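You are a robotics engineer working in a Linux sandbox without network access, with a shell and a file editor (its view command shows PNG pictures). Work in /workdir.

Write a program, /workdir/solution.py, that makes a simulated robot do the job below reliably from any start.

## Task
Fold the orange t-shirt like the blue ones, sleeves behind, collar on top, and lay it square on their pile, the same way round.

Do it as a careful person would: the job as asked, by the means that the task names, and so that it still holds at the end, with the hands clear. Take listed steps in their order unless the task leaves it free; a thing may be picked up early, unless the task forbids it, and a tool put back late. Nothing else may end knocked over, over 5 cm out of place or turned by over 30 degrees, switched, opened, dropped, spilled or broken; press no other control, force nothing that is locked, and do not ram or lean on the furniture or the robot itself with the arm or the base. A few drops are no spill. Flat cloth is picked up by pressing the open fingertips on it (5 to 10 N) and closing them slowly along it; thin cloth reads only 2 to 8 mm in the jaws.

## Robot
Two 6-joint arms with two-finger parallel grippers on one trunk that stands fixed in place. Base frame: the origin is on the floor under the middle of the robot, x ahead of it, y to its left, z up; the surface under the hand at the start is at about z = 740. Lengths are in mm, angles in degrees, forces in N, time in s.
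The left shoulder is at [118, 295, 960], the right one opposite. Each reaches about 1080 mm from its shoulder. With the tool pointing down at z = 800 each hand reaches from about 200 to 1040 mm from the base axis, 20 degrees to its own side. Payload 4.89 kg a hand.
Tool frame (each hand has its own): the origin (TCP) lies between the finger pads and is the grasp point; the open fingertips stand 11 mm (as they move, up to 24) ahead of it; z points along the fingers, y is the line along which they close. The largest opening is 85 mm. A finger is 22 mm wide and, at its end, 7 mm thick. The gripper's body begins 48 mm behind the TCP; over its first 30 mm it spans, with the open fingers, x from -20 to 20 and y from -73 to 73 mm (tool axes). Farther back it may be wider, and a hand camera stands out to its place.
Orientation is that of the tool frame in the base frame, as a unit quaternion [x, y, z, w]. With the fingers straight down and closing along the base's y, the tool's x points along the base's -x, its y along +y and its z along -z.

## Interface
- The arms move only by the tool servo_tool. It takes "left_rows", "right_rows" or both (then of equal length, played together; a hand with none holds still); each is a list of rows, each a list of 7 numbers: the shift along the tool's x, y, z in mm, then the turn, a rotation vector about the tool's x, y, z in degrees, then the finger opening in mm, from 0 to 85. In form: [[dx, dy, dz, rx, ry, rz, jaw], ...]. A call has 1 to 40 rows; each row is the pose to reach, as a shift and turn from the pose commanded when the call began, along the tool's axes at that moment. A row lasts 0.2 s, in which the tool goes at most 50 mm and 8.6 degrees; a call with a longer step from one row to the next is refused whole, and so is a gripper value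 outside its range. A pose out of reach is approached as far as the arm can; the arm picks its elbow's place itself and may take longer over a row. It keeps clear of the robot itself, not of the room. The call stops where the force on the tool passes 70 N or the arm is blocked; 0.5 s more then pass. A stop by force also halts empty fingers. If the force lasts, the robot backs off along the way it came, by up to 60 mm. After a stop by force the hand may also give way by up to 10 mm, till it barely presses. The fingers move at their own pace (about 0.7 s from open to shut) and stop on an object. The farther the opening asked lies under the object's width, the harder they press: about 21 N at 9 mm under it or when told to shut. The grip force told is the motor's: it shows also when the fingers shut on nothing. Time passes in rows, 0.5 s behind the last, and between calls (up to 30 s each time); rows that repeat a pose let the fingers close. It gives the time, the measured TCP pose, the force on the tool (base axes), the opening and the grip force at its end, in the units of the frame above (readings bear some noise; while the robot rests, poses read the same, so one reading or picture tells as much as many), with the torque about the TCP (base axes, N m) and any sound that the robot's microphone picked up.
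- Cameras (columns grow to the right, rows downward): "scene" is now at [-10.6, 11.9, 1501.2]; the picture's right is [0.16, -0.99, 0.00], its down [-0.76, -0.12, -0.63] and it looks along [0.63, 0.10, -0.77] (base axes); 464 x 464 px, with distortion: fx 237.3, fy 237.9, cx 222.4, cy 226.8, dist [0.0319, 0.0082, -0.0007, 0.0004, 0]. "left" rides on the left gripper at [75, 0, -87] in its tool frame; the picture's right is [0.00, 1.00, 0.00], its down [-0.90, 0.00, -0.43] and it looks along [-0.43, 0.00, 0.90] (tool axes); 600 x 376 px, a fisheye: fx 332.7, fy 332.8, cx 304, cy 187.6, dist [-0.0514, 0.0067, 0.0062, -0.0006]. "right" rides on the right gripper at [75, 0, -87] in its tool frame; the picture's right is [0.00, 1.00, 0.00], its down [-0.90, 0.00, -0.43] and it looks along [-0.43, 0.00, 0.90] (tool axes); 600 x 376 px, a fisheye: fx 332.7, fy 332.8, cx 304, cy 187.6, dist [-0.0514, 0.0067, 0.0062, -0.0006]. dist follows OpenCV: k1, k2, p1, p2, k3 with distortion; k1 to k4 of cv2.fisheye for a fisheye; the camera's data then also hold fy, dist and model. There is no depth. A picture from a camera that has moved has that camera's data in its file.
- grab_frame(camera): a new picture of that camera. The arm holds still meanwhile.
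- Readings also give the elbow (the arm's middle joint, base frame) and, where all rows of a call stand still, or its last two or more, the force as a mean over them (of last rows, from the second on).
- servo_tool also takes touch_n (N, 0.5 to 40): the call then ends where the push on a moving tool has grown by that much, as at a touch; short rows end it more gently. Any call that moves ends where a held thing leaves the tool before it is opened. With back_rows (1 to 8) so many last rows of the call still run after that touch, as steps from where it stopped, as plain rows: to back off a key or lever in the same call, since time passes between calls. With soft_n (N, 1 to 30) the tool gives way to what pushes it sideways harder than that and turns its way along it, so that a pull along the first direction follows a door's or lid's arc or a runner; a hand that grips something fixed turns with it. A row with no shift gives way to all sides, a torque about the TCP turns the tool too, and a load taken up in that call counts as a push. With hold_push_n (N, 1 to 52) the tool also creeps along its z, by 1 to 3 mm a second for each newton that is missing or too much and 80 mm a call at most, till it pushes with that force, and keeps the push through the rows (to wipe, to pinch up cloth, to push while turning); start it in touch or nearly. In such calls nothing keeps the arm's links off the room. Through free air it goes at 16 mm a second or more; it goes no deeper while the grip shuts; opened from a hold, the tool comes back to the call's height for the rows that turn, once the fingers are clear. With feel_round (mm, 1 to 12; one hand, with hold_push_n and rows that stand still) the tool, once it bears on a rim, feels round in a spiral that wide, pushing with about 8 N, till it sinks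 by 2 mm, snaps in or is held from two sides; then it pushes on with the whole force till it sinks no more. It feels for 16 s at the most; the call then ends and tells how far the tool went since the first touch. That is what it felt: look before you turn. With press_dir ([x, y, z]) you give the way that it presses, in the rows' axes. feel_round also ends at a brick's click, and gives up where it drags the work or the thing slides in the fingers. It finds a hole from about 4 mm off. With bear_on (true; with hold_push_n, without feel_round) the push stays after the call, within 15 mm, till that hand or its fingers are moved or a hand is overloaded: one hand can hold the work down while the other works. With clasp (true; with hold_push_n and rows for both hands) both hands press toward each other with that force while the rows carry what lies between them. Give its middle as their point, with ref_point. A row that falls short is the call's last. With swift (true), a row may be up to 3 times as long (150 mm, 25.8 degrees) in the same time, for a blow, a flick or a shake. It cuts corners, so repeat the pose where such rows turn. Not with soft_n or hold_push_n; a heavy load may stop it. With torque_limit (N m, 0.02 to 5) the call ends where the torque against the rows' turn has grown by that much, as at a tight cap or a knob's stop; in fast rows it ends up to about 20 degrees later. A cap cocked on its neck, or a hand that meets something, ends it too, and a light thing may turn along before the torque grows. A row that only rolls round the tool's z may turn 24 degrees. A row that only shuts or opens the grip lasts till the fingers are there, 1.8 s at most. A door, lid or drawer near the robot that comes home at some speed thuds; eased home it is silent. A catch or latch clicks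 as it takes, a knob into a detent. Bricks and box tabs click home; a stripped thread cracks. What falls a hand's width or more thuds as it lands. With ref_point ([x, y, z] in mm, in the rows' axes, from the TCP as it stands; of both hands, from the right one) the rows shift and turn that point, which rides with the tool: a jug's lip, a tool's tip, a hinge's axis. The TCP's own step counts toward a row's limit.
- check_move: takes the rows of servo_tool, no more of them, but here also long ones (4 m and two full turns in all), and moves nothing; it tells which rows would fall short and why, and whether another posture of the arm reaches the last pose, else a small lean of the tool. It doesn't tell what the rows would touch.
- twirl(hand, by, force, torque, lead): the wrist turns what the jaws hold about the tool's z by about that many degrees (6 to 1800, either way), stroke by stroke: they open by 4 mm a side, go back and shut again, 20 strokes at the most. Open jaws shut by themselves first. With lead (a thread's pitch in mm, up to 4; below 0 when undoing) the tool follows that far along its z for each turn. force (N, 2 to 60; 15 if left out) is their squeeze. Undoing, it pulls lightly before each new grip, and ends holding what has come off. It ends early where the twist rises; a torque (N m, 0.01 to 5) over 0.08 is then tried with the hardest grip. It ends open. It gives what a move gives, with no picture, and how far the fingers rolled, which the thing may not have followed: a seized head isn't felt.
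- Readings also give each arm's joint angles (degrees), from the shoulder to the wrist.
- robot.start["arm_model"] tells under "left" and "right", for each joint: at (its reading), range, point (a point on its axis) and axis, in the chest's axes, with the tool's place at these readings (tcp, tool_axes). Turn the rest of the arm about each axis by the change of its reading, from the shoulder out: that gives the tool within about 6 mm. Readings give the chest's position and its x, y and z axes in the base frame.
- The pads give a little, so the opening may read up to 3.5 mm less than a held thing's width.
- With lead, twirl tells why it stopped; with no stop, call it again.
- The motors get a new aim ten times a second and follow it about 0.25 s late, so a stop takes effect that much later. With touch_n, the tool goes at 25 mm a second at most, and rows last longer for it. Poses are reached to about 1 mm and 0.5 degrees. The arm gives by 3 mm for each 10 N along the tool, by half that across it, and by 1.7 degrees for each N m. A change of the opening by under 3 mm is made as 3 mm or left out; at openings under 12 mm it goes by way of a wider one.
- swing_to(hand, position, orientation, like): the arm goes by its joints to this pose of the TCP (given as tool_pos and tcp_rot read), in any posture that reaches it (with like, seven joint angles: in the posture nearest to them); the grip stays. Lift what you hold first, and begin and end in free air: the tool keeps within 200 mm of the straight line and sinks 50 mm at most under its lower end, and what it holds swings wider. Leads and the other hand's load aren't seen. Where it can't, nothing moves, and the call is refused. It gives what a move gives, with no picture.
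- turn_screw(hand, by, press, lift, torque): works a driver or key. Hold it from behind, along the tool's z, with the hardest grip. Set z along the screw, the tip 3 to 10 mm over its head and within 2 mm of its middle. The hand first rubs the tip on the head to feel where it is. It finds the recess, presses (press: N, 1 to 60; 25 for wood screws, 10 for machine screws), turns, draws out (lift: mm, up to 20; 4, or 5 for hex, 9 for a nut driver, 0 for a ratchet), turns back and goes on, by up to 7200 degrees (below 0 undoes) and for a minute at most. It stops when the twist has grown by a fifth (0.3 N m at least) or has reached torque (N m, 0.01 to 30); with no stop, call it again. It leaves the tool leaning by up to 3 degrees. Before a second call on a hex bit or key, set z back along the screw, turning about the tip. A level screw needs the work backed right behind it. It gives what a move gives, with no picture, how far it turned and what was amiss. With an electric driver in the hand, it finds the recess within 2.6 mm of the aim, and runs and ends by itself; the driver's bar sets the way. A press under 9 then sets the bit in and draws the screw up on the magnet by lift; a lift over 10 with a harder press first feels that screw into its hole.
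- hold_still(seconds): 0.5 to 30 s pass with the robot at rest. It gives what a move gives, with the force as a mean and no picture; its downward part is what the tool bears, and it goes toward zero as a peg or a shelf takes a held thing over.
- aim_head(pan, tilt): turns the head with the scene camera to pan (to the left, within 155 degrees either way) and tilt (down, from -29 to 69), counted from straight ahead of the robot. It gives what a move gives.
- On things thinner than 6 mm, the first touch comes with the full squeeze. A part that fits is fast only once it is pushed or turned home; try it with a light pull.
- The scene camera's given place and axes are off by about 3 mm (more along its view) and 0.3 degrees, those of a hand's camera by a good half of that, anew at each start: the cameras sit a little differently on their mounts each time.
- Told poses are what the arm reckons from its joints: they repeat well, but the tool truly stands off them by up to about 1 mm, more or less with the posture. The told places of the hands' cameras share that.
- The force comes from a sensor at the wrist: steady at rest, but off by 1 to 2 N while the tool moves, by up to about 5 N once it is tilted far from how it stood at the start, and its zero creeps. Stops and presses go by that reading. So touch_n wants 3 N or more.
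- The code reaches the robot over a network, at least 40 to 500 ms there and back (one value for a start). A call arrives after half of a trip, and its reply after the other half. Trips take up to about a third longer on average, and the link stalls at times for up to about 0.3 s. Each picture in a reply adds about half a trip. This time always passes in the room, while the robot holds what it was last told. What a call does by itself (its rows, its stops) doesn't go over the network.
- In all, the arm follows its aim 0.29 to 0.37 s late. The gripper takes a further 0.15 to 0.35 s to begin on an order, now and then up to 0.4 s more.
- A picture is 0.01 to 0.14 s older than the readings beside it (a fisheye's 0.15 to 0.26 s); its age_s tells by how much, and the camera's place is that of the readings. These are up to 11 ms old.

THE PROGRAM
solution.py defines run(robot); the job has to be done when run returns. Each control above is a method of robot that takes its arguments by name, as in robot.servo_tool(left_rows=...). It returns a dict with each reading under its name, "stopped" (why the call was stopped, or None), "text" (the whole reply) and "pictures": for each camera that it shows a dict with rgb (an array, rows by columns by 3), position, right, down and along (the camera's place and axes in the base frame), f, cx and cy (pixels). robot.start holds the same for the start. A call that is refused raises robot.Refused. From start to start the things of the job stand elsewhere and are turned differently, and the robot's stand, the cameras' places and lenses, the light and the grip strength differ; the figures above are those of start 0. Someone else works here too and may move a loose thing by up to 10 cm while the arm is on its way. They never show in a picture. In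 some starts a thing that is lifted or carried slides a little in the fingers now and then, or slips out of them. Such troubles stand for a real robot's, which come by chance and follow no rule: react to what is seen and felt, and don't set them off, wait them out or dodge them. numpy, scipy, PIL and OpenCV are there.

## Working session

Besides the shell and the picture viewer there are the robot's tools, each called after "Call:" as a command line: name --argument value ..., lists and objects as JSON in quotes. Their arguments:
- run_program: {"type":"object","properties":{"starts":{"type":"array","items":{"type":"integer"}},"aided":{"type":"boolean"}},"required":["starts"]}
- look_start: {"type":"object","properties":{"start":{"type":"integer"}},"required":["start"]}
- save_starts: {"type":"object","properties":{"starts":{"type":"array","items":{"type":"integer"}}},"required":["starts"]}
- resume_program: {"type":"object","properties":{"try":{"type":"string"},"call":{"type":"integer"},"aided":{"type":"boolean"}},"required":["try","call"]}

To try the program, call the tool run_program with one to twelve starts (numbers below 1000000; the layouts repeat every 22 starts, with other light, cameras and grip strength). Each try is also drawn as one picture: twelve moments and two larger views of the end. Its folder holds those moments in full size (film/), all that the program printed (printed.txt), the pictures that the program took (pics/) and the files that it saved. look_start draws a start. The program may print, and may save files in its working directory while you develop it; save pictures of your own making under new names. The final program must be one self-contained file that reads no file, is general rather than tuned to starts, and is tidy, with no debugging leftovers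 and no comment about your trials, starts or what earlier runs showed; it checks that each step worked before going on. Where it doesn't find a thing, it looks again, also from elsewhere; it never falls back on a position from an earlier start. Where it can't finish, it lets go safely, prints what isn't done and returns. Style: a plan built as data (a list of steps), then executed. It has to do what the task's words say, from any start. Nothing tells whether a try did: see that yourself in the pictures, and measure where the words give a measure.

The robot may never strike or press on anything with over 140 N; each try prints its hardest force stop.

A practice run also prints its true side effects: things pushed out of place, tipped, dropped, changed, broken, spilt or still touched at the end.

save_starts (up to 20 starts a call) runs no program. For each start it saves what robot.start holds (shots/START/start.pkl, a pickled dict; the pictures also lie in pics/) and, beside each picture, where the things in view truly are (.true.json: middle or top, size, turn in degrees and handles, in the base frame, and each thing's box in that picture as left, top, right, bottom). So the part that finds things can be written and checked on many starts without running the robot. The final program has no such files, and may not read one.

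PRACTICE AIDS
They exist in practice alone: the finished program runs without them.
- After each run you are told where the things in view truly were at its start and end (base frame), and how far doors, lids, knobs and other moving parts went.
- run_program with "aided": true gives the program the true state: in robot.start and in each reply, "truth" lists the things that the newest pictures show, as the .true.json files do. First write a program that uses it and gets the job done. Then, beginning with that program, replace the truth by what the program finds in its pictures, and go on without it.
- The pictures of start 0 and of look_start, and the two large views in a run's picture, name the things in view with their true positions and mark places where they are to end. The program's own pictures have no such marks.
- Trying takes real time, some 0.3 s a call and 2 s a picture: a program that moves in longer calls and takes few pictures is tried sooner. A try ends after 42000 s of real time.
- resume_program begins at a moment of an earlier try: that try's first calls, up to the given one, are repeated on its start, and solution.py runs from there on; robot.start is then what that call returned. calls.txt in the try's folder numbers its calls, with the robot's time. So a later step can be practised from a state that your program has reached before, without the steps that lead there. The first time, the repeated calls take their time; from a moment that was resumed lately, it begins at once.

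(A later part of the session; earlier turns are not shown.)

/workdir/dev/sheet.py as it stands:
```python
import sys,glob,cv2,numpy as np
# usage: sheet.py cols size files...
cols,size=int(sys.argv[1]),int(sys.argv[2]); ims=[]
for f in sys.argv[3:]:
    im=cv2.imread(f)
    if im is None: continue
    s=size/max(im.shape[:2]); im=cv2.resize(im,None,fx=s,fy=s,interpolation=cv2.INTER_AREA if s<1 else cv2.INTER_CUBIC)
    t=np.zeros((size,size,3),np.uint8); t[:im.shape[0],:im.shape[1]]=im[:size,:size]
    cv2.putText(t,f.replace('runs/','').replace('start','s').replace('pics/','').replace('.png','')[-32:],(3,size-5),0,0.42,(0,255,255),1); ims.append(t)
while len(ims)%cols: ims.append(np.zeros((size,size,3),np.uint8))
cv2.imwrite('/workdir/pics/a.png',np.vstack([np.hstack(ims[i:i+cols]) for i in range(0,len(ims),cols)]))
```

Call:
run_program --starts '[24,10,14,27,30,6,23,34,37,22,19,25]' --aided true

```text
start 24: the program ran to its end; ended at 299 s after 146 calls; force stops 0; side effects: none; picture: runs/012_start24/film.png
truly, at the start (base frame, mm): orange t-shirt middle [803.0, -32.0, 770.0], its own corners (two of the hem, then the upper outer ends) [[737.0, 14.0, 742.0], [782.0, -55.0, 745.0], [762.0, -108.0, 741.0], [781.0, 71.0, 741.0]], the middle of its top edge [887.0, -89.0, 749.0], 18% lying open; folded blue t-shirt middle [790.0, -470.0, 771.0], turned -65.0 degrees; folded blue t-shirt middle [798.0, -462.0, 750.0], turned -67.0 degrees
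truly, at the end (base frame, mm): orange t-shirt middle [795.0, -452.0, 793.0], its own corners (two of the hem, then the upper outer ends) [[861.0, -357.0, 788.0], [908.0, -433.0, 787.0], [827.0, -422.0, 801.0], [810.0, -459.0, 791.0]], the middle of its top edge [909.0, -417.0, 786.0], 28% lying open; folded blue t-shirt middle [790.0, -472.0, 771.0], turned -65.0 degrees; folded blue t-shirt middle [797.0, -463.0, 750.0], turned -67.0 degrees
Setback (bring it square onto the pile): a move stopped short: a hand fell short of its pose.
Setback (bring it square onto the pile): a move stopped short: a hand fell short of its pose.
Setback (bring it square onto the pile): the shirt does not lie square on the pile.
Setback (bring it square onto the pile): the hands cannot reach to lay the shirt on the pile.
Not done: open the shirt out; lay it flat, face down; fold one side and its sleeve in; fold the other side and its sleeve in; fold it in half; lay it on the pile, collar on top; bring it square onto the pile

start 10: the program ran to its end; ended at 269 s after 138 calls; force stops 0; side effects: none; picture: runs/012_start10/film.png
truly, at the start (base frame, mm): orange t-shirt middle [741.0, -318.0, 770.0], its own corners (two of the hem, then the upper outer ends) [[711.0, -243.0, 742.0], [711.0, -326.0, 745.0], [665.0, -359.0, 741.0], [779.0, -220.0, 741.0]], the middle of its top edge [781.0, -411.0, 749.0], 17% lying open; folded blue t-shirt middle [532.0, -528.0, 771.0], turned -151.0 degrees; folded blue t-shirt middle [539.0, -535.0, 750.0], turned -154.0 degrees
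truly, at the end (base frame, mm): orange t-shirt middle [453.0, -356.0, 749.0], its own corners (two of the hem, then the upper outer ends) [[521.0, -442.0, 797.0], [432.0, -512.0, 794.0], [499.0, -337.0, 750.0], [473.0, -369.0, 752.0]], the middle of its top edge [501.0, -438.0, 793.0], 24% lying open; folded blue t-shirt middle [532.0, -528.0, 771.0], turned -151.0 degrees; folded blue t-shirt middle [539.0, -535.0, 750.0], turned -154.0 degrees
Setback (fold the other side and its sleeve in): something still sticks out at the side.
Setback (lay it on the pile, collar on top): the shirt has been moved.
Setback (lay it on the pile, collar on top): the shirt has come unfolded.
Not done: open the shirt out; lay it flat, face down; fold one side and its sleeve in; fold the other side and its sleeve in; fold it in half; lay it on the pile, collar on top; bring it square onto the pile

start 14: the program ran to its end; ended at 250 s after 112 calls; force stops 0; side effects: none; picture: runs/012_start14/film.png
truly, at the start (base frame, mm): orange t-shirt middle [803.0, -79.0, 770.0], its own corners (two of the hem, then the upper outer ends) [[729.0, -49.0, 742.0], [789.0, -106.0, 745.0], [781.0, -163.0, 741.0], [759.0, 16.0, 741.0]], the middle of its top edge [899.0, -116.0, 749.0], 18% lying open; folded blue t-shirt middle [805.0, -302.0, 771.0], turned -85.0 degrees; folded blue t-shirt middle [818.0, -294.0, 750.0], turned -87.0 degrees
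truly, at the end (base frame, mm): orange t-shirt middle [796.0, -309.0, 796.0], its own corners (two of the hem, then the upper outer ends) [[909.0, -266.0, 786.0], [891.0, -345.0, 791.0], [829.0, -315.0, 801.0], [817.0, -345.0, 795.0]], the middle of its top edge [914.0, -293.0, 783.0], 27% lying open; folded blue t-shirt middle [805.0, -302.0, 771.0], turned -85.0 degrees; folded blue t-shirt middle [818.0, -294.0, 750.0], turned -87.0 degrees

start 27: the program ran to its end; ended at 220 s after 112 calls; force stops 0; side effects: none; picture: runs/012_start27/film.png
truly, at the start (base frame, mm): orange t-shirt middle [439.0, 38.0, 770.0], its own corners (two of the hem, then the upper outer ends) [[359.0, 49.0, 742.0], [431.0, 8.0, 745.0], [437.0, -49.0, 741.0], [373.0, 120.0, 741.0]], the middle of its top edge [540.0, 25.0, 749.0], 18% lying open; folded blue t-shirt middle [366.0, -359.0, 771.0], turned -75.0 degrees; folded blue t-shirt middle [376.0, -346.0, 750.0], turned -77.0 degrees
truly, at the end (base frame, mm): orange t-shirt middle [366.0, -352.0, 798.0], its own corners (two of the hem, then the upper outer ends) [[448.0, -308.0, 788.0], [463.0, -371.0, 787.0], [402.0, -297.0, 802.0], [384.0, -372.0, 790.0]], the middle of its top edge [486.0, -315.0, 771.0], 26% lying open; folded blue t-shirt middle [366.0, -359.0, 771.0], turned -75.0 degrees; folded blue t-shirt middle [376.0, -346.0, 750.0], turned -77.0 degrees
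Setback (lay it on the pile, collar on top): a move stopped short: a hand fell short of its pose.
Not done: open the shirt out; lay it flat, face down; fold one side and its sleeve in; fold the other side and its sleeve in; fold it in half; lay it on the pile, collar on top; bring it square onto the pile

start 30: the program ran to its end; ended at 228 s after 112 calls; force stops 0; side effects: none; picture: runs/012_start30/film.png
truly, at the start (base frame, mm): orange t-shirt middle [434.0, -236.0, 770.0], its own corners (two of the hem, then the upper outer ends) [[354.0, -245.0, 742.0], [434.0, -266.0, 745.0], [454.0, -320.0, 741.0], [350.0, -173.0, 741.0]], the middle of its top edge [535.0, -223.0, 749.0], 18% lying open; folded blue t-shirt middle [428.0, -498.0, 771.0], turned -92.0 degrees; folded blue t-shirt middle [437.0, -497.0, 750.0], turned -95.0 degrees
truly, at the end (base frame, mm): orange t-shirt middle [418.0, -500.0, 795.0], its own corners (two of the hem, then the upper outer ends) [[516.0, -484.0, 788.0], [511.0, -529.0, 797.0], [450.0, -460.0, 801.0], [440.0, -523.0, 793.0]], the middle of its top edge [543.0, -521.0, 781.0], 27% lying open; folded blue t-shirt middle [425.0, -499.0, 771.0], turned -93.0 degrees; folded blue t-shirt middle [437.0, -499.0, 750.0], turned -95.0 degrees

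start 6: the program ran to its end; ended at 326 s after 147 calls; force stops 0; side effects: none; picture: runs/012_start6/film.png
truly, at the start (base frame, mm): orange t-shirt middle [410.0, -92.0, 770.0], its own corners (two of the hem, then the upper outer ends) [[347.0, -42.0, 742.0], [388.0, -113.0, 745.0], [364.0, -165.0, 741.0], [395.0, 12.0, 741.0]], the middle of its top edge [491.0, -154.0, 749.0], 18% lying open; folded blue t-shirt middle [461.0, -358.0, 771.0], turned -117.0 degrees; folded blue t-shirt middle [471.0, -354.0, 750.0], turned -120.0 degrees
truly, at the end (base frame, mm): orange t-shirt middle [449.0, -356.0, 796.0], its own corners (two of the hem, then the upper outer ends) [[551.0, -383.0, 788.0], [507.0, -477.0, 789.0], [490.0, -332.0, 801.0], [448.0, -349.0, 794.0]], the middle of its top edge [545.0, -415.0, 783.0], 26% lying open; folded blue t-shirt middle [461.0, -358.0, 771.0], turned -117.0 degrees; folded blue t-shirt middle [471.0, -354.0, 750.0], turned -120.0 degrees
Setback (lay it flat, face down): the shirt does not lie flat.
Setback (lay it flat, face down): the shoulders do not lie open.

start 23: the program ran to its end; ended at 343 s after 153 calls; force stops 0; side effects: none; picture: runs/012_start23/film.png
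truly, at the start (base frame, mm): orange t-shirt middle [494.0, -122.0, 770.0], its own corners (two of the hem, then the upper outer ends) [[416.0, -103.0, 742.0], [484.0, -151.0, 745.0], [485.0, -207.0, 741.0], [436.0, -34.0, 741.0]], the middle of its top edge [594.0, -143.0, 749.0], 18% lying open; folded blue t-shirt middle [486.0, -505.0, 771.0], turned -95.0 degrees; folded blue t-shirt middle [496.0, -506.0, 750.0], turned -97.0 degrees
truly, at the end (base frame, mm): orange t-shirt middle [497.0, -379.0, 774.0], its own corners (two of the hem, then the upper outer ends) [[596.0, -387.0, 742.0], [590.0, -388.0, 777.0], [542.0, -385.0, 798.0], [519.0, -400.0, 792.0]], the middle of its top edge [612.0, -408.0, 750.0], 21% lying open; folded blue t-shirt middle [486.0, -505.0, 771.0], turned -94.0 degrees; folded blue t-shirt middle [496.0, -506.0, 750.0], turned -97.0 degrees
Setback (lay it flat, face down): the shirt does not lie flat.
Setback (lay it flat, face down): the shoulders do not lie open.
Setback (bring it square onto the pile): a move stopped short: a hand fell short of its pose.
Not done: bring it square onto the pile

start 34: the program ran to its end; ended at 202 s after 111 calls; force stops 0; side effects: none; picture: runs/012_start34/film.png
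truly, at the start (base frame, mm): orange t-shirt middle [476.0, -96.0, 770.0], its own corners (two of the hem, then the upper outer ends) [[406.0, -55.0, 742.0], [457.0, -121.0, 745.0], [440.0, -175.0, 741.0], [447.0, 5.0, 741.0]], the middle of its top edge [564.0, -147.0, 749.0], 18% lying open; folded blue t-shirt middle [597.0, -414.0, 771.0], turned -98.0 degrees; folded blue t-shirt middle [607.0, -418.0, 750.0], turned -101.0 degrees
truly, at the end (base frame, mm): orange t-shirt middle [591.0, -416.0, 795.0], its own corners (two of the hem, then the upper outer ends) [[683.0, -411.0, 800.0], [681.0, -485.0, 793.0], [641.0, -394.0, 809.0], [610.0, -440.0, 797.0]], the middle of its top edge [714.0, -459.0, 781.0], 28% lying open; folded blue t-shirt middle [597.0, -414.0, 771.0], turned -98.0 degrees; folded blue t-shirt middle [607.0, -418.0, 750.0], turned -101.0 degrees

start 37: the program ran to its end; ended at 303 s after 134 calls; force stops 0; side effects: none; picture: runs/012_start37/film.png
truly, at the start (base frame, mm): orange t-shirt middle [556.0, -95.0, 770.0], its own corners (two of the hem, then the upper outer ends) [[476.0, -83.0, 742.0], [548.0, -125.0, 745.0], [553.0, -181.0, 741.0], [490.0, -13.0, 741.0]], the middle of its top edge [657.0, -108.0, 749.0], 18% lying open; folded blue t-shirt middle [654.0, -383.0, 771.0], turned -68.0 degrees; folded blue t-shirt middle [662.0, -373.0, 750.0], turned -71.0 degrees
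truly, at the end (base frame, mm): orange t-shirt middle [584.0, -412.0, 786.0], its own corners (two of the hem, then the upper outer ends) [[583.0, -391.0, 786.0], [629.0, -478.0, 789.0], [600.0, -386.0, 795.0], [540.0, -440.0, 766.0]], the middle of its top edge [759.0, -331.0, 785.0], 27% lying open; folded blue t-shirt middle [665.0, -380.0, 771.0], turned -68.0 degrees; folded blue t-shirt middle [670.0, -370.0, 750.0], turned -71.0 degrees
Setback (bring it square onto the pile): the shirt does not lie square on the pile.
Setback (bring it square onto the pile): the shirt has come unfolded.
Not done: open the shirt out; lay it flat, face down; fold one side and its sleeve in; fold the other side and its sleeve in; fold it in half; lay it on the pile, collar on top; bring it square onto the pile

start 22: the program ran to its end; ended at 289 s after 152 calls; force stops 0; side effects: none; picture: runs/012_start22/film.png
truly, at the start (base frame, mm): orange t-shirt middle [573.0, 126.0, 770.0], its own corners (two of the hem, then the upper outer ends) [[492.0, 127.0, 742.0], [569.0, 95.0, 745.0], [582.0, 40.0, 741.0], [497.0, 199.0, 741.0]], the middle of its top edge [675.0, 126.0, 749.0], 18% lying open; folded blue t-shirt middle [569.0, -215.0, 771.0], turned -65.0 degrees; folded blue t-shirt middle [576.0, -207.0, 750.0], turned -68.0 degrees
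truly, at the end (base frame, mm): orange t-shirt middle [558.0, -221.0, 788.0], its own corners (two of the hem, then the upper outer ends) [[621.0, -101.0, 762.0], [670.0, -202.0, 785.0], [554.0, -177.0, 798.0], [588.0, -260.0, 790.0]], the middle of its top edge [674.0, -180.0, 783.0], 27% lying open; folded blue t-shirt middle [587.0, -255.0, 771.0], turned -63.0 degrees; folded blue t-shirt middle [593.0, -245.0, 750.0], turned -65.0 degrees
Setback (open the shirt out): the collar does not lie open yet.
Setback (fold the other side and its sleeve in): something still sticks out at the side.

start 19: the program ran to its end; ended at 194 s after 107 calls; force stops 0; side effects: none; picture: runs/012_start19/film.png
truly, at the start (base frame, mm): orange t-shirt middle [634.0, -26.0, 770.0], its own corners (two of the hem, then the upper outer ends) [[562.0, 8.0, 742.0], [618.0, -52.0, 745.0], [607.0, -108.0, 741.0], [596.0, 71.0, 741.0]], the middle of its top edge [727.0, -68.0, 749.0], 18% lying open; folded blue t-shirt middle [630.0, -305.0, 771.0], turned -62.0 degrees; folded blue t-shirt middle [637.0, -296.0, 750.0], turned -65.0 degrees
truly, at the end (base frame, mm): orange t-shirt middle [691.0, 96.0, 745.0], its own corners (two of the hem, then the upper outer ends) [[449.0, 261.0, 742.0], [477.0, -92.0, 750.0], [816.0, -155.0, 742.0], [804.0, 365.0, 749.0]], the middle of its top edge [701.0, 96.0, 746.0], 73% lying open
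Setback (open the shirt out): the collar does not lie open yet.
Setback (open the shirt out): the collar does not lie open yet.
Setback (open the shirt out): the collar does not lie open yet.
Setback (open the shirt out): the collar does not lie open yet.
Setback (open the shirt out): the collar does not lie open yet.
Not done: open the shirt out; lay it flat, face down; fold one side and its sleeve in; fold the other side and its sleeve in; fold it in half; lay it on the pile, collar on top; bring it square onto the pile

start 25: the program ran to its end; ended at 238 s after 112 calls; force stops 0; side effects: none; picture: runs/012_start25/film.png
truly, at the start (base frame, mm): orange t-shirt middle [765.0, -45.0, 770.0], its own corners (two of the hem, then the upper outer ends) [[690.0, -17.0, 742.0], [751.0, -72.0, 745.0], [745.0, -129.0, 741.0], [719.0, 50.0, 741.0]], the middle of its top edge [861.0, -79.0, 749.0], 18% lying open; folded blue t-shirt middle [768.0, -370.0, 771.0], turned -60.0 degrees; folded blue t-shirt middle [774.0, -361.0, 750.0], turned -62.0 degrees
truly, at the end (base frame, mm): orange t-shirt middle [764.0, -384.0, 795.0], its own corners (two of the hem, then the upper outer ends) [[839.0, -324.0, 788.0], [884.0, -375.0, 795.0], [777.0, -337.0, 805.0], [773.0, -393.0, 795.0]], the middle of its top edge [868.0, -330.0, 783.0], 28% lying open; folded blue t-shirt middle [768.0, -370.0, 771.0], turned -60.0 degrees; folded blue t-shirt middle [774.0, -361.0, 750.0], turned -62.0 degrees
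```

```bash
cd /workdir; for n in 24 10 14 27 30 6 23 34 37 22 25; do echo "== $n"; grep -v '^#\|truth\|unmoved\|  bed\|shoulder\|spread\|gap\|table' runs/012_start$n/log.txt | sed 's/\.0\b//g' | cut -c1-170 | tail -n +2 | awk '/packet/{p=1} p||/flat|side/'; done; python3 dev/sheet.py 6 280 runs/012_start*/s*_end.png
```

```text
== 24
   flat [11. 12.  7.  4.] [1. 2. 3. 4. 3. 6. 2. 0.]
   side [[100, 100, 96, 95, 89, 85, 79], [-163, -245, -222, -169, -169, -167, -164]]
   side [[100, 100, 95, 94, 88, 86, 81], [-96, -100, -97, -96, -90, -83, -77]]
   packet [232. 202.] 1.8
   cost 72.2 [('l', [3, -15, -1], [114, 39, -40], [113, 44, -13]), ('r', [3, 15, 1], [114, 9, 4], [114, 32, 14])] (0, 60)
   follow [18. -3.] 2.6
   follow [-3.  0.] -2.7
   END size [ 16. -16.] ends [[0, 40], [-12, 51]] turn -1.8 out 9 fill 0.95
   cost 2.5 [('r', [24, -0, -0], [26, -12, 27])]
   SETBACK a move stopped short: a hand fell short of its pose
   END size [ 16. -17.] ends [[0, 39], [-13, 51]] turn -1.8 out 10 fill 0.95
   cost 2.5 [('r', [24, -0, -0], [26, -12, 27])]
   SETBACK a move stopped short: a hand fell short of its pose
   END size [ 16. -17.] ends [[1, 39], [-12, 51]] turn -1.8 out 10 fill 0.95
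   cost 2.5 [('r', [24, -0, -0], [26, -12, 27])]
   END size [-1. 23.] ends [[1, 23], [5, -4]] turn -1.8 out 11 fill 0.91
   SETBACK the shirt does not lie square on the pile
   END size [-1. 23.] ends [[1, 23], [5, -4]] turn -1.8 out 11 fill 0.91
   cost inf None (-130, 0)
   SETBACK the hands cannot reach to lay the shirt on the pile
== 10
   flat [12. 12.  5.  7.] [ 1.  1.  4.  3.  3. 17. 16. 18.]
   side [[155, 265, 220, 171, 169, 167, 168], [-99, -99, -94, -94, -89, -82, -81]]
   side [[98, 97, 99, 101, 104, 133, 161], [-100, -100, -97, -97, -91, -86, -85]]
   SETBACK something still sticks out at the side
   side [[98, 98, 100, 102, 104, 97, 82], [-100, -100, -98, -96, -92, -88, -88]]
   packet [252. 206.] -6.1
   cost 67.7 [('l', [-51, 0, -0], [-154, 24, -44], [-154, 26, -49]), ('r', [129, -10, 12], [26, 4, -9], [26, 16, -31])] (-130, 0)
   SETBACK the shirt has been moved
   cost 67.7 [('l', [-50, 10, -12], [-153, 24, -44], [-153, 26, -49]), ('r', [130, 0, -0], [27, 4, -9], [27, 16, -31])] (-130, 0)
   follow [-0.  3.] 1.2
   SETBACK the shirt has come unfolded
== 14
   flat [14. 18.  7.  9.] [1. 1. 8. 4. 7. 2. 3. 2.]
   side [[96, 98, 97, 96, 93, 87, 81], [-171, -232, -227, -177, -173, -170, -165]]
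   side [[99, 102, 100, 99, 95, 91, 85], [-101, -100, -100, -98, -94, -92, -87]]
   packet [236. 214.] 0
   cost 27.8 [('l', [0, -15, -0], [94, 43, -39], [94, 36, -13]), ('r', [0, 15, 0], [94, 9, 16], [94, 34, 17])] (0, 0)
   follow [3. 3.] -0.2
   END size [9. 5.] ends [[1, -1], [-9, -7]] turn 1.4 out 9 fill 0.96
   END size [9. 5.] ends [[1, -1], [-9, -7]] turn 1.4 out 9 fill 0.96
== 27
   flat [6. 7. 4. 2.] [3. 2. 2. 3. 2. 8. 4. 5.]
   side [[96, 95, 94, 93, 91, 86, 83], [-179, -226, -218, -174, -171, -171, -170]]
   side [[95, 95, 92, 92, 90, 85, 82], [-94, -95, -94, -93, -89, -86, -80]]
   packet [244. 192.] -0.2
   cost 78.1 [('l', [-111, -5, -14], [-76, 15, -37], [-76, 10, -39]), ('r', [-111, -0, -0], [-76, -2, 30], [-76, 10, 33])] (0, 0)
   follow [-1.  4.] 0.1
   SETBACK a move stopped short: a hand fell short of its pose
== 30
   flat [7. 8. 8. 6.] [2. 2. 1. 8. 6. 9. 7. 8.]
   side [[99, 99, 95, 91, 87, 85, 81], [-158, -242, -219, -171, -167, -163, -161]]
   side [[98, 98, 94, 90, 86, 85, 83], [-98, -96, -93, -91, -88, -85, -81]]
   packet [233. 197.] -0.7
   cost 51.5 [('l', [-92, -0, -15], [-94, 2, -37], [-94, -2, -30]), ('r', [-92, 0, 15], [-94, 12, 29], [-94, 37, 28])] (0, 0)
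   follow [ 2. -3.] -4.2
   END size [14. -6.] ends [[3, -6], [-9, -2]] turn -2.4 out 7 fill 0.96
   END size [14. -6.] ends [[3, -6], [-9, -2]] turn -2.4 out 7 fill 0.96
== 6
   flat [23. 23. 15. 11.] [1. 1. 1. 5. 1. 6. 1. 1.]
   SETBACK the shirt does not lie flat
   flat [6. 9. 3. 9.] [1. 3. 2. 1. 1. 4. 1. 2.]
   side [[100, 98, 97, 95, 91, 87, 85], [-189, -226, -202, -174, -173, -171, -170]]
   side [[101, 99, 96, 95, 90, 85, 84], [-101, -100, -98, -97, -92, -85, -81]]
   packet [245. 203.] 0.4
   cost 32.1 [('l', [-120, -0, -0], [-119, 16, -15], [-119, 31, -17]), ('r', [60, -0, -0], [61, 0, 0], [61, 0, 0])] (0, 0)
   follow [-4.  5.] 0.7
   END size [6. 8.] ends [[-6, -2], [-11, -10]] turn -0.5 out 10 fill 0.94
   END size [6. 8.] ends [[-6, -2], [-11, -10]] turn -0.5 out 10 fill 0.94
== 23
   flat [13. 40. 10. 14.] [2. 3. 1. 9. 1. 4. 2. 2.]
   SETBACK the shirt does not lie flat
   flat [12.  8. 18.  1.] [3. 4. 2. 9. 1. 2. 1. 1.]
   side [[93, 96, 94, 94, 89, 87, 81], [-183, -258, -213, -167, -164, -162, -160]]
   side [[93, 95, 93, 92, 87, 84, 80], [-89, -88, -86, -87, -87, -84, -79]]
   packet [238. 186.] -0.9
   cost 79.8 [('l', [-93, -0, -0], [-96, 7, -31], [-96, 31, -34]), ('r', [87, -0, -0], [84, 8, 29], [84, 21, 28])] (0, 110)
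   follow [-1. -6.] 1.3
   END size [ 13. -39.] ends [[13, 88], [-2, 119]] turn 4.7 out 14 fill 0.94
   cost 0.2 [('r', [-2, -0, 0], [-6, 0, 0])]
   SETBACK a move stopped short: a hand fell short of its pose
== 34
   flat [93. 91. 64. 59.] [1. 1. 1. 2. 1. 2. 1. 2.]
   side [[88, 98, 96, 93, 91, 87, 81], [-188, -248, -221, -173, -171, -171, -166]]
   side [[89, 97, 95, 94, 94, 88, 87], [-89, -95, -95, -96, -92, -88, -85]]
   packet [239. 196.] -0.5
   cost 22.3 [('l', [-92, -0, -0], [-100, 23, -35], [-100, 32, -21]), ('r', [88, -0, -0], [80, 5, -1], [80, 17, -3])] (0, 0)
   follow [5. 5.] 1.2
   END size [20. -2.] ends [[14, -7], [-10, -10]] turn -4.2 out 10 fill 0.95
   END size [20. -2.] ends [[14, -7], [-10, -10]] turn -4.2 out 10 fill 0.95
== 37
   flat [9. 8. 4. 1.] [1. 3. 5. 6. 2. 4. 2. 1.]
   side [[96, 95, 92, 91, 88, 85, 81], [-188, -243, -216, -169, -167, -165, -165]]
   side [[100, 100, 97, 95, 91, 87, 81], [-100, -101, -100, -95, -91, -85, -82]]
   packet [240. 209.] 1.8
   cost 99.8 [('l', [2, -15, -0], [110, 10, -28], [102, 10, -28]), ('r', [-8, 15, -2], [100, 9, 3], [100, 33, 12])] (-130, 0)
   follow [2. 2.] 0.6
   END size [1. 7.] ends [[-154, -16], [-155, -23]] turn -0.7 out 10 fill 0.91
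   cost 2.1 [('r', [-71, 0, -0], [-70, -28, -10])]
   END size [ 51. -11.] ends [[-21, -14], [-71, -6]] turn -3.7 out 22 fill 0.8
   SETBACK the shirt does not lie square on the pile
   END size [ 51. -11.] ends [[-21, -14], [-71, -6]] turn -3.7 out 22 fill 0.8
   cost 2.3 [('r', [-74, 0, -0], [-70, -29, -8])]
   SETBACK the shirt has come unfolded
== 22
   flat [ 6. 13.  3.  8.] [1. 3. 3. 3. 3. 2. 2. 1.]
   side [[95, 94, 94, 92, 89, 88, 82], [-180, -256, -217, -172, -171, -168, -165]]
   side [[97, 98, 97, 95, 92, 91, 84], [-95, -98, -99, -99, -119, -150, -149]]
   SETBACK something still sticks out at the side
   side [[96, 98, 98, 97, 96, 93, 85], [-96, -98, -100, -100, -100, -94, -86]]
   packet [231. 212.] 0.5
   cost 67.6 [('l', [0, -15, -0], [113, 15, -10], [113, 38, 0]), ('r', [0, 15, 0], [113, 3, 18], [113, 26, 28])] (0, 60)
   follow [ 7. -3.] 2.1
   END size [ 15. -16.] ends [[1, 41], [-15, 57]] turn 0.8 out 5 fill 0.96
   cost 0.2 [('r', [24, -0, -0], [23, -12, 27])]
   END size [12.  1.] ends [[3, -3], [-13, -5]] turn 3.8 out 7 fill 0.93
== 25
   flat [ 9. 19.  5. 16.] [1. 1. 1. 4. 0. 6. 2. 2.]
   side [[104, 102, 99, 97, 95, 94, 88], [-167, -230, -224, -176, -173, -173, -163]]
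   side [[103, 102, 100, 98, 95, 95, 88], [-101, -101, -100, -100, -95, -91, -88]]
   packet [239. 209.] 1.1
   cost 25.6 [('l', [2, -15, -1], [119, 52, -15], [115, 51, 2]), ('r', [2, 15, 1], [119, 19, 28], [119, 32, 35])] (0, 0)
   follow [11.  1.] 4.2
   END size [14.  7.] ends [[1, -7], [-10, -19]] turn -2.7 out 10 fill 0.95
   END size [14.  7.] ends [[1, -7], [-10, -19]] turn -2.7 out 10 fill 0.95
```

View /workdir/pics/a.png

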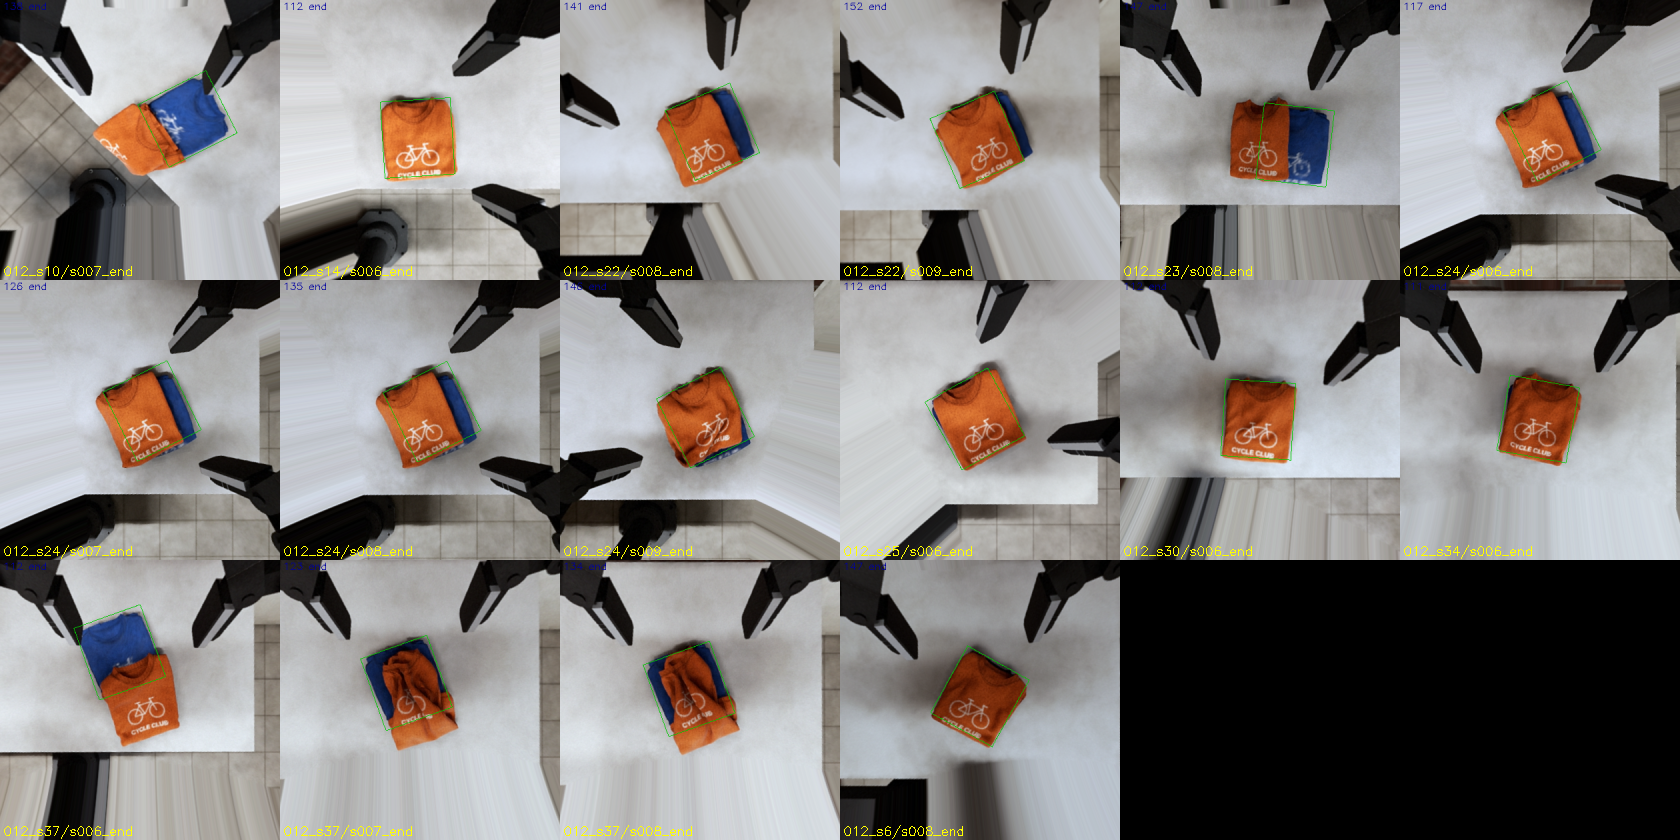

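```bash
cd /workdir && ls . dev runs | head -150 && wc -l dev/*.py
```

```text
.:
dev
old
old11
pics
runs
shots
solution.py
start0

dev:
a_base.py
b_see.py
brute.py
c_shirt.py
cam.py
d_move.py
dbg.py
dry.sh
dryall.sh
e1.py
e2.py
e3.py
e4.py
e5.py
e6.py
e_work.py
f_jobs.py
fake.py
g_plan.py
lib.py
m1.py
m2.py
mk.py
replay.sh
sheet.py
sub.py
tables.pkl
v6.txt
v7.txt
v8.txt
v9.txt
xlib.py
zoom.py

runs:
003_start1
004_start0
005_start0
006_start0
006_start15
006_start16
006_start7
007_start0
007_start1
007_start11
007_start12
007_start15
007_start16
007_start19
007_start21
007_start22
007_start29
007_start38
007_start7
008_start10
008_start14
008_start19
008_start2
008_start32
008_start35
008_start4
008_start5
008_start8
009_start0
009_start1
009_start11
009_start12
009_start15
009_start16
009_start19
009_start21
009_start22
009_start29
009_start38
009_start7
010_start0
010_start1
010_start11
010_start12
010_start15
010_start16
010_start19
010_start21
010_start22
010_start29
010_start38
010_start7
011_start0
011_start1
011_start12
011_start18
011_start19
011_start2
011_start21
011_start29
011_start3
011_start38
011_start5
011_start8
012_start10
012_start14
012_start19
012_start22
012_start23
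012_start24
012_start25
012_start27
012_start30
012_start34
012_start37
012_start6
   213 dev/a_base.py
   247 dev/b_see.py
    10 dev/brute.py
    79 dev/c_shirt.py
    28 dev/cam.py
   186 dev/d_move.py
    85 dev/dbg.py
    18 dev/e1.py
    51 dev/e2.py
    38 dev/e3.py
   131 dev/e4.py
     7 dev/e5.py
   112 dev/e6.py
   191 dev/e_work.py
   113 dev/f_jobs.py
   107 dev/fake.py
   440 dev/g_plan.py
    14 dev/lib.py
    13 dev/m1.py
    13 dev/m2.py
     5 dev/mk.py
    11 dev/sheet.py
     5 dev/sub.py
    52 dev/xlib.py
    20 dev/zoom.py
  2189 total
```

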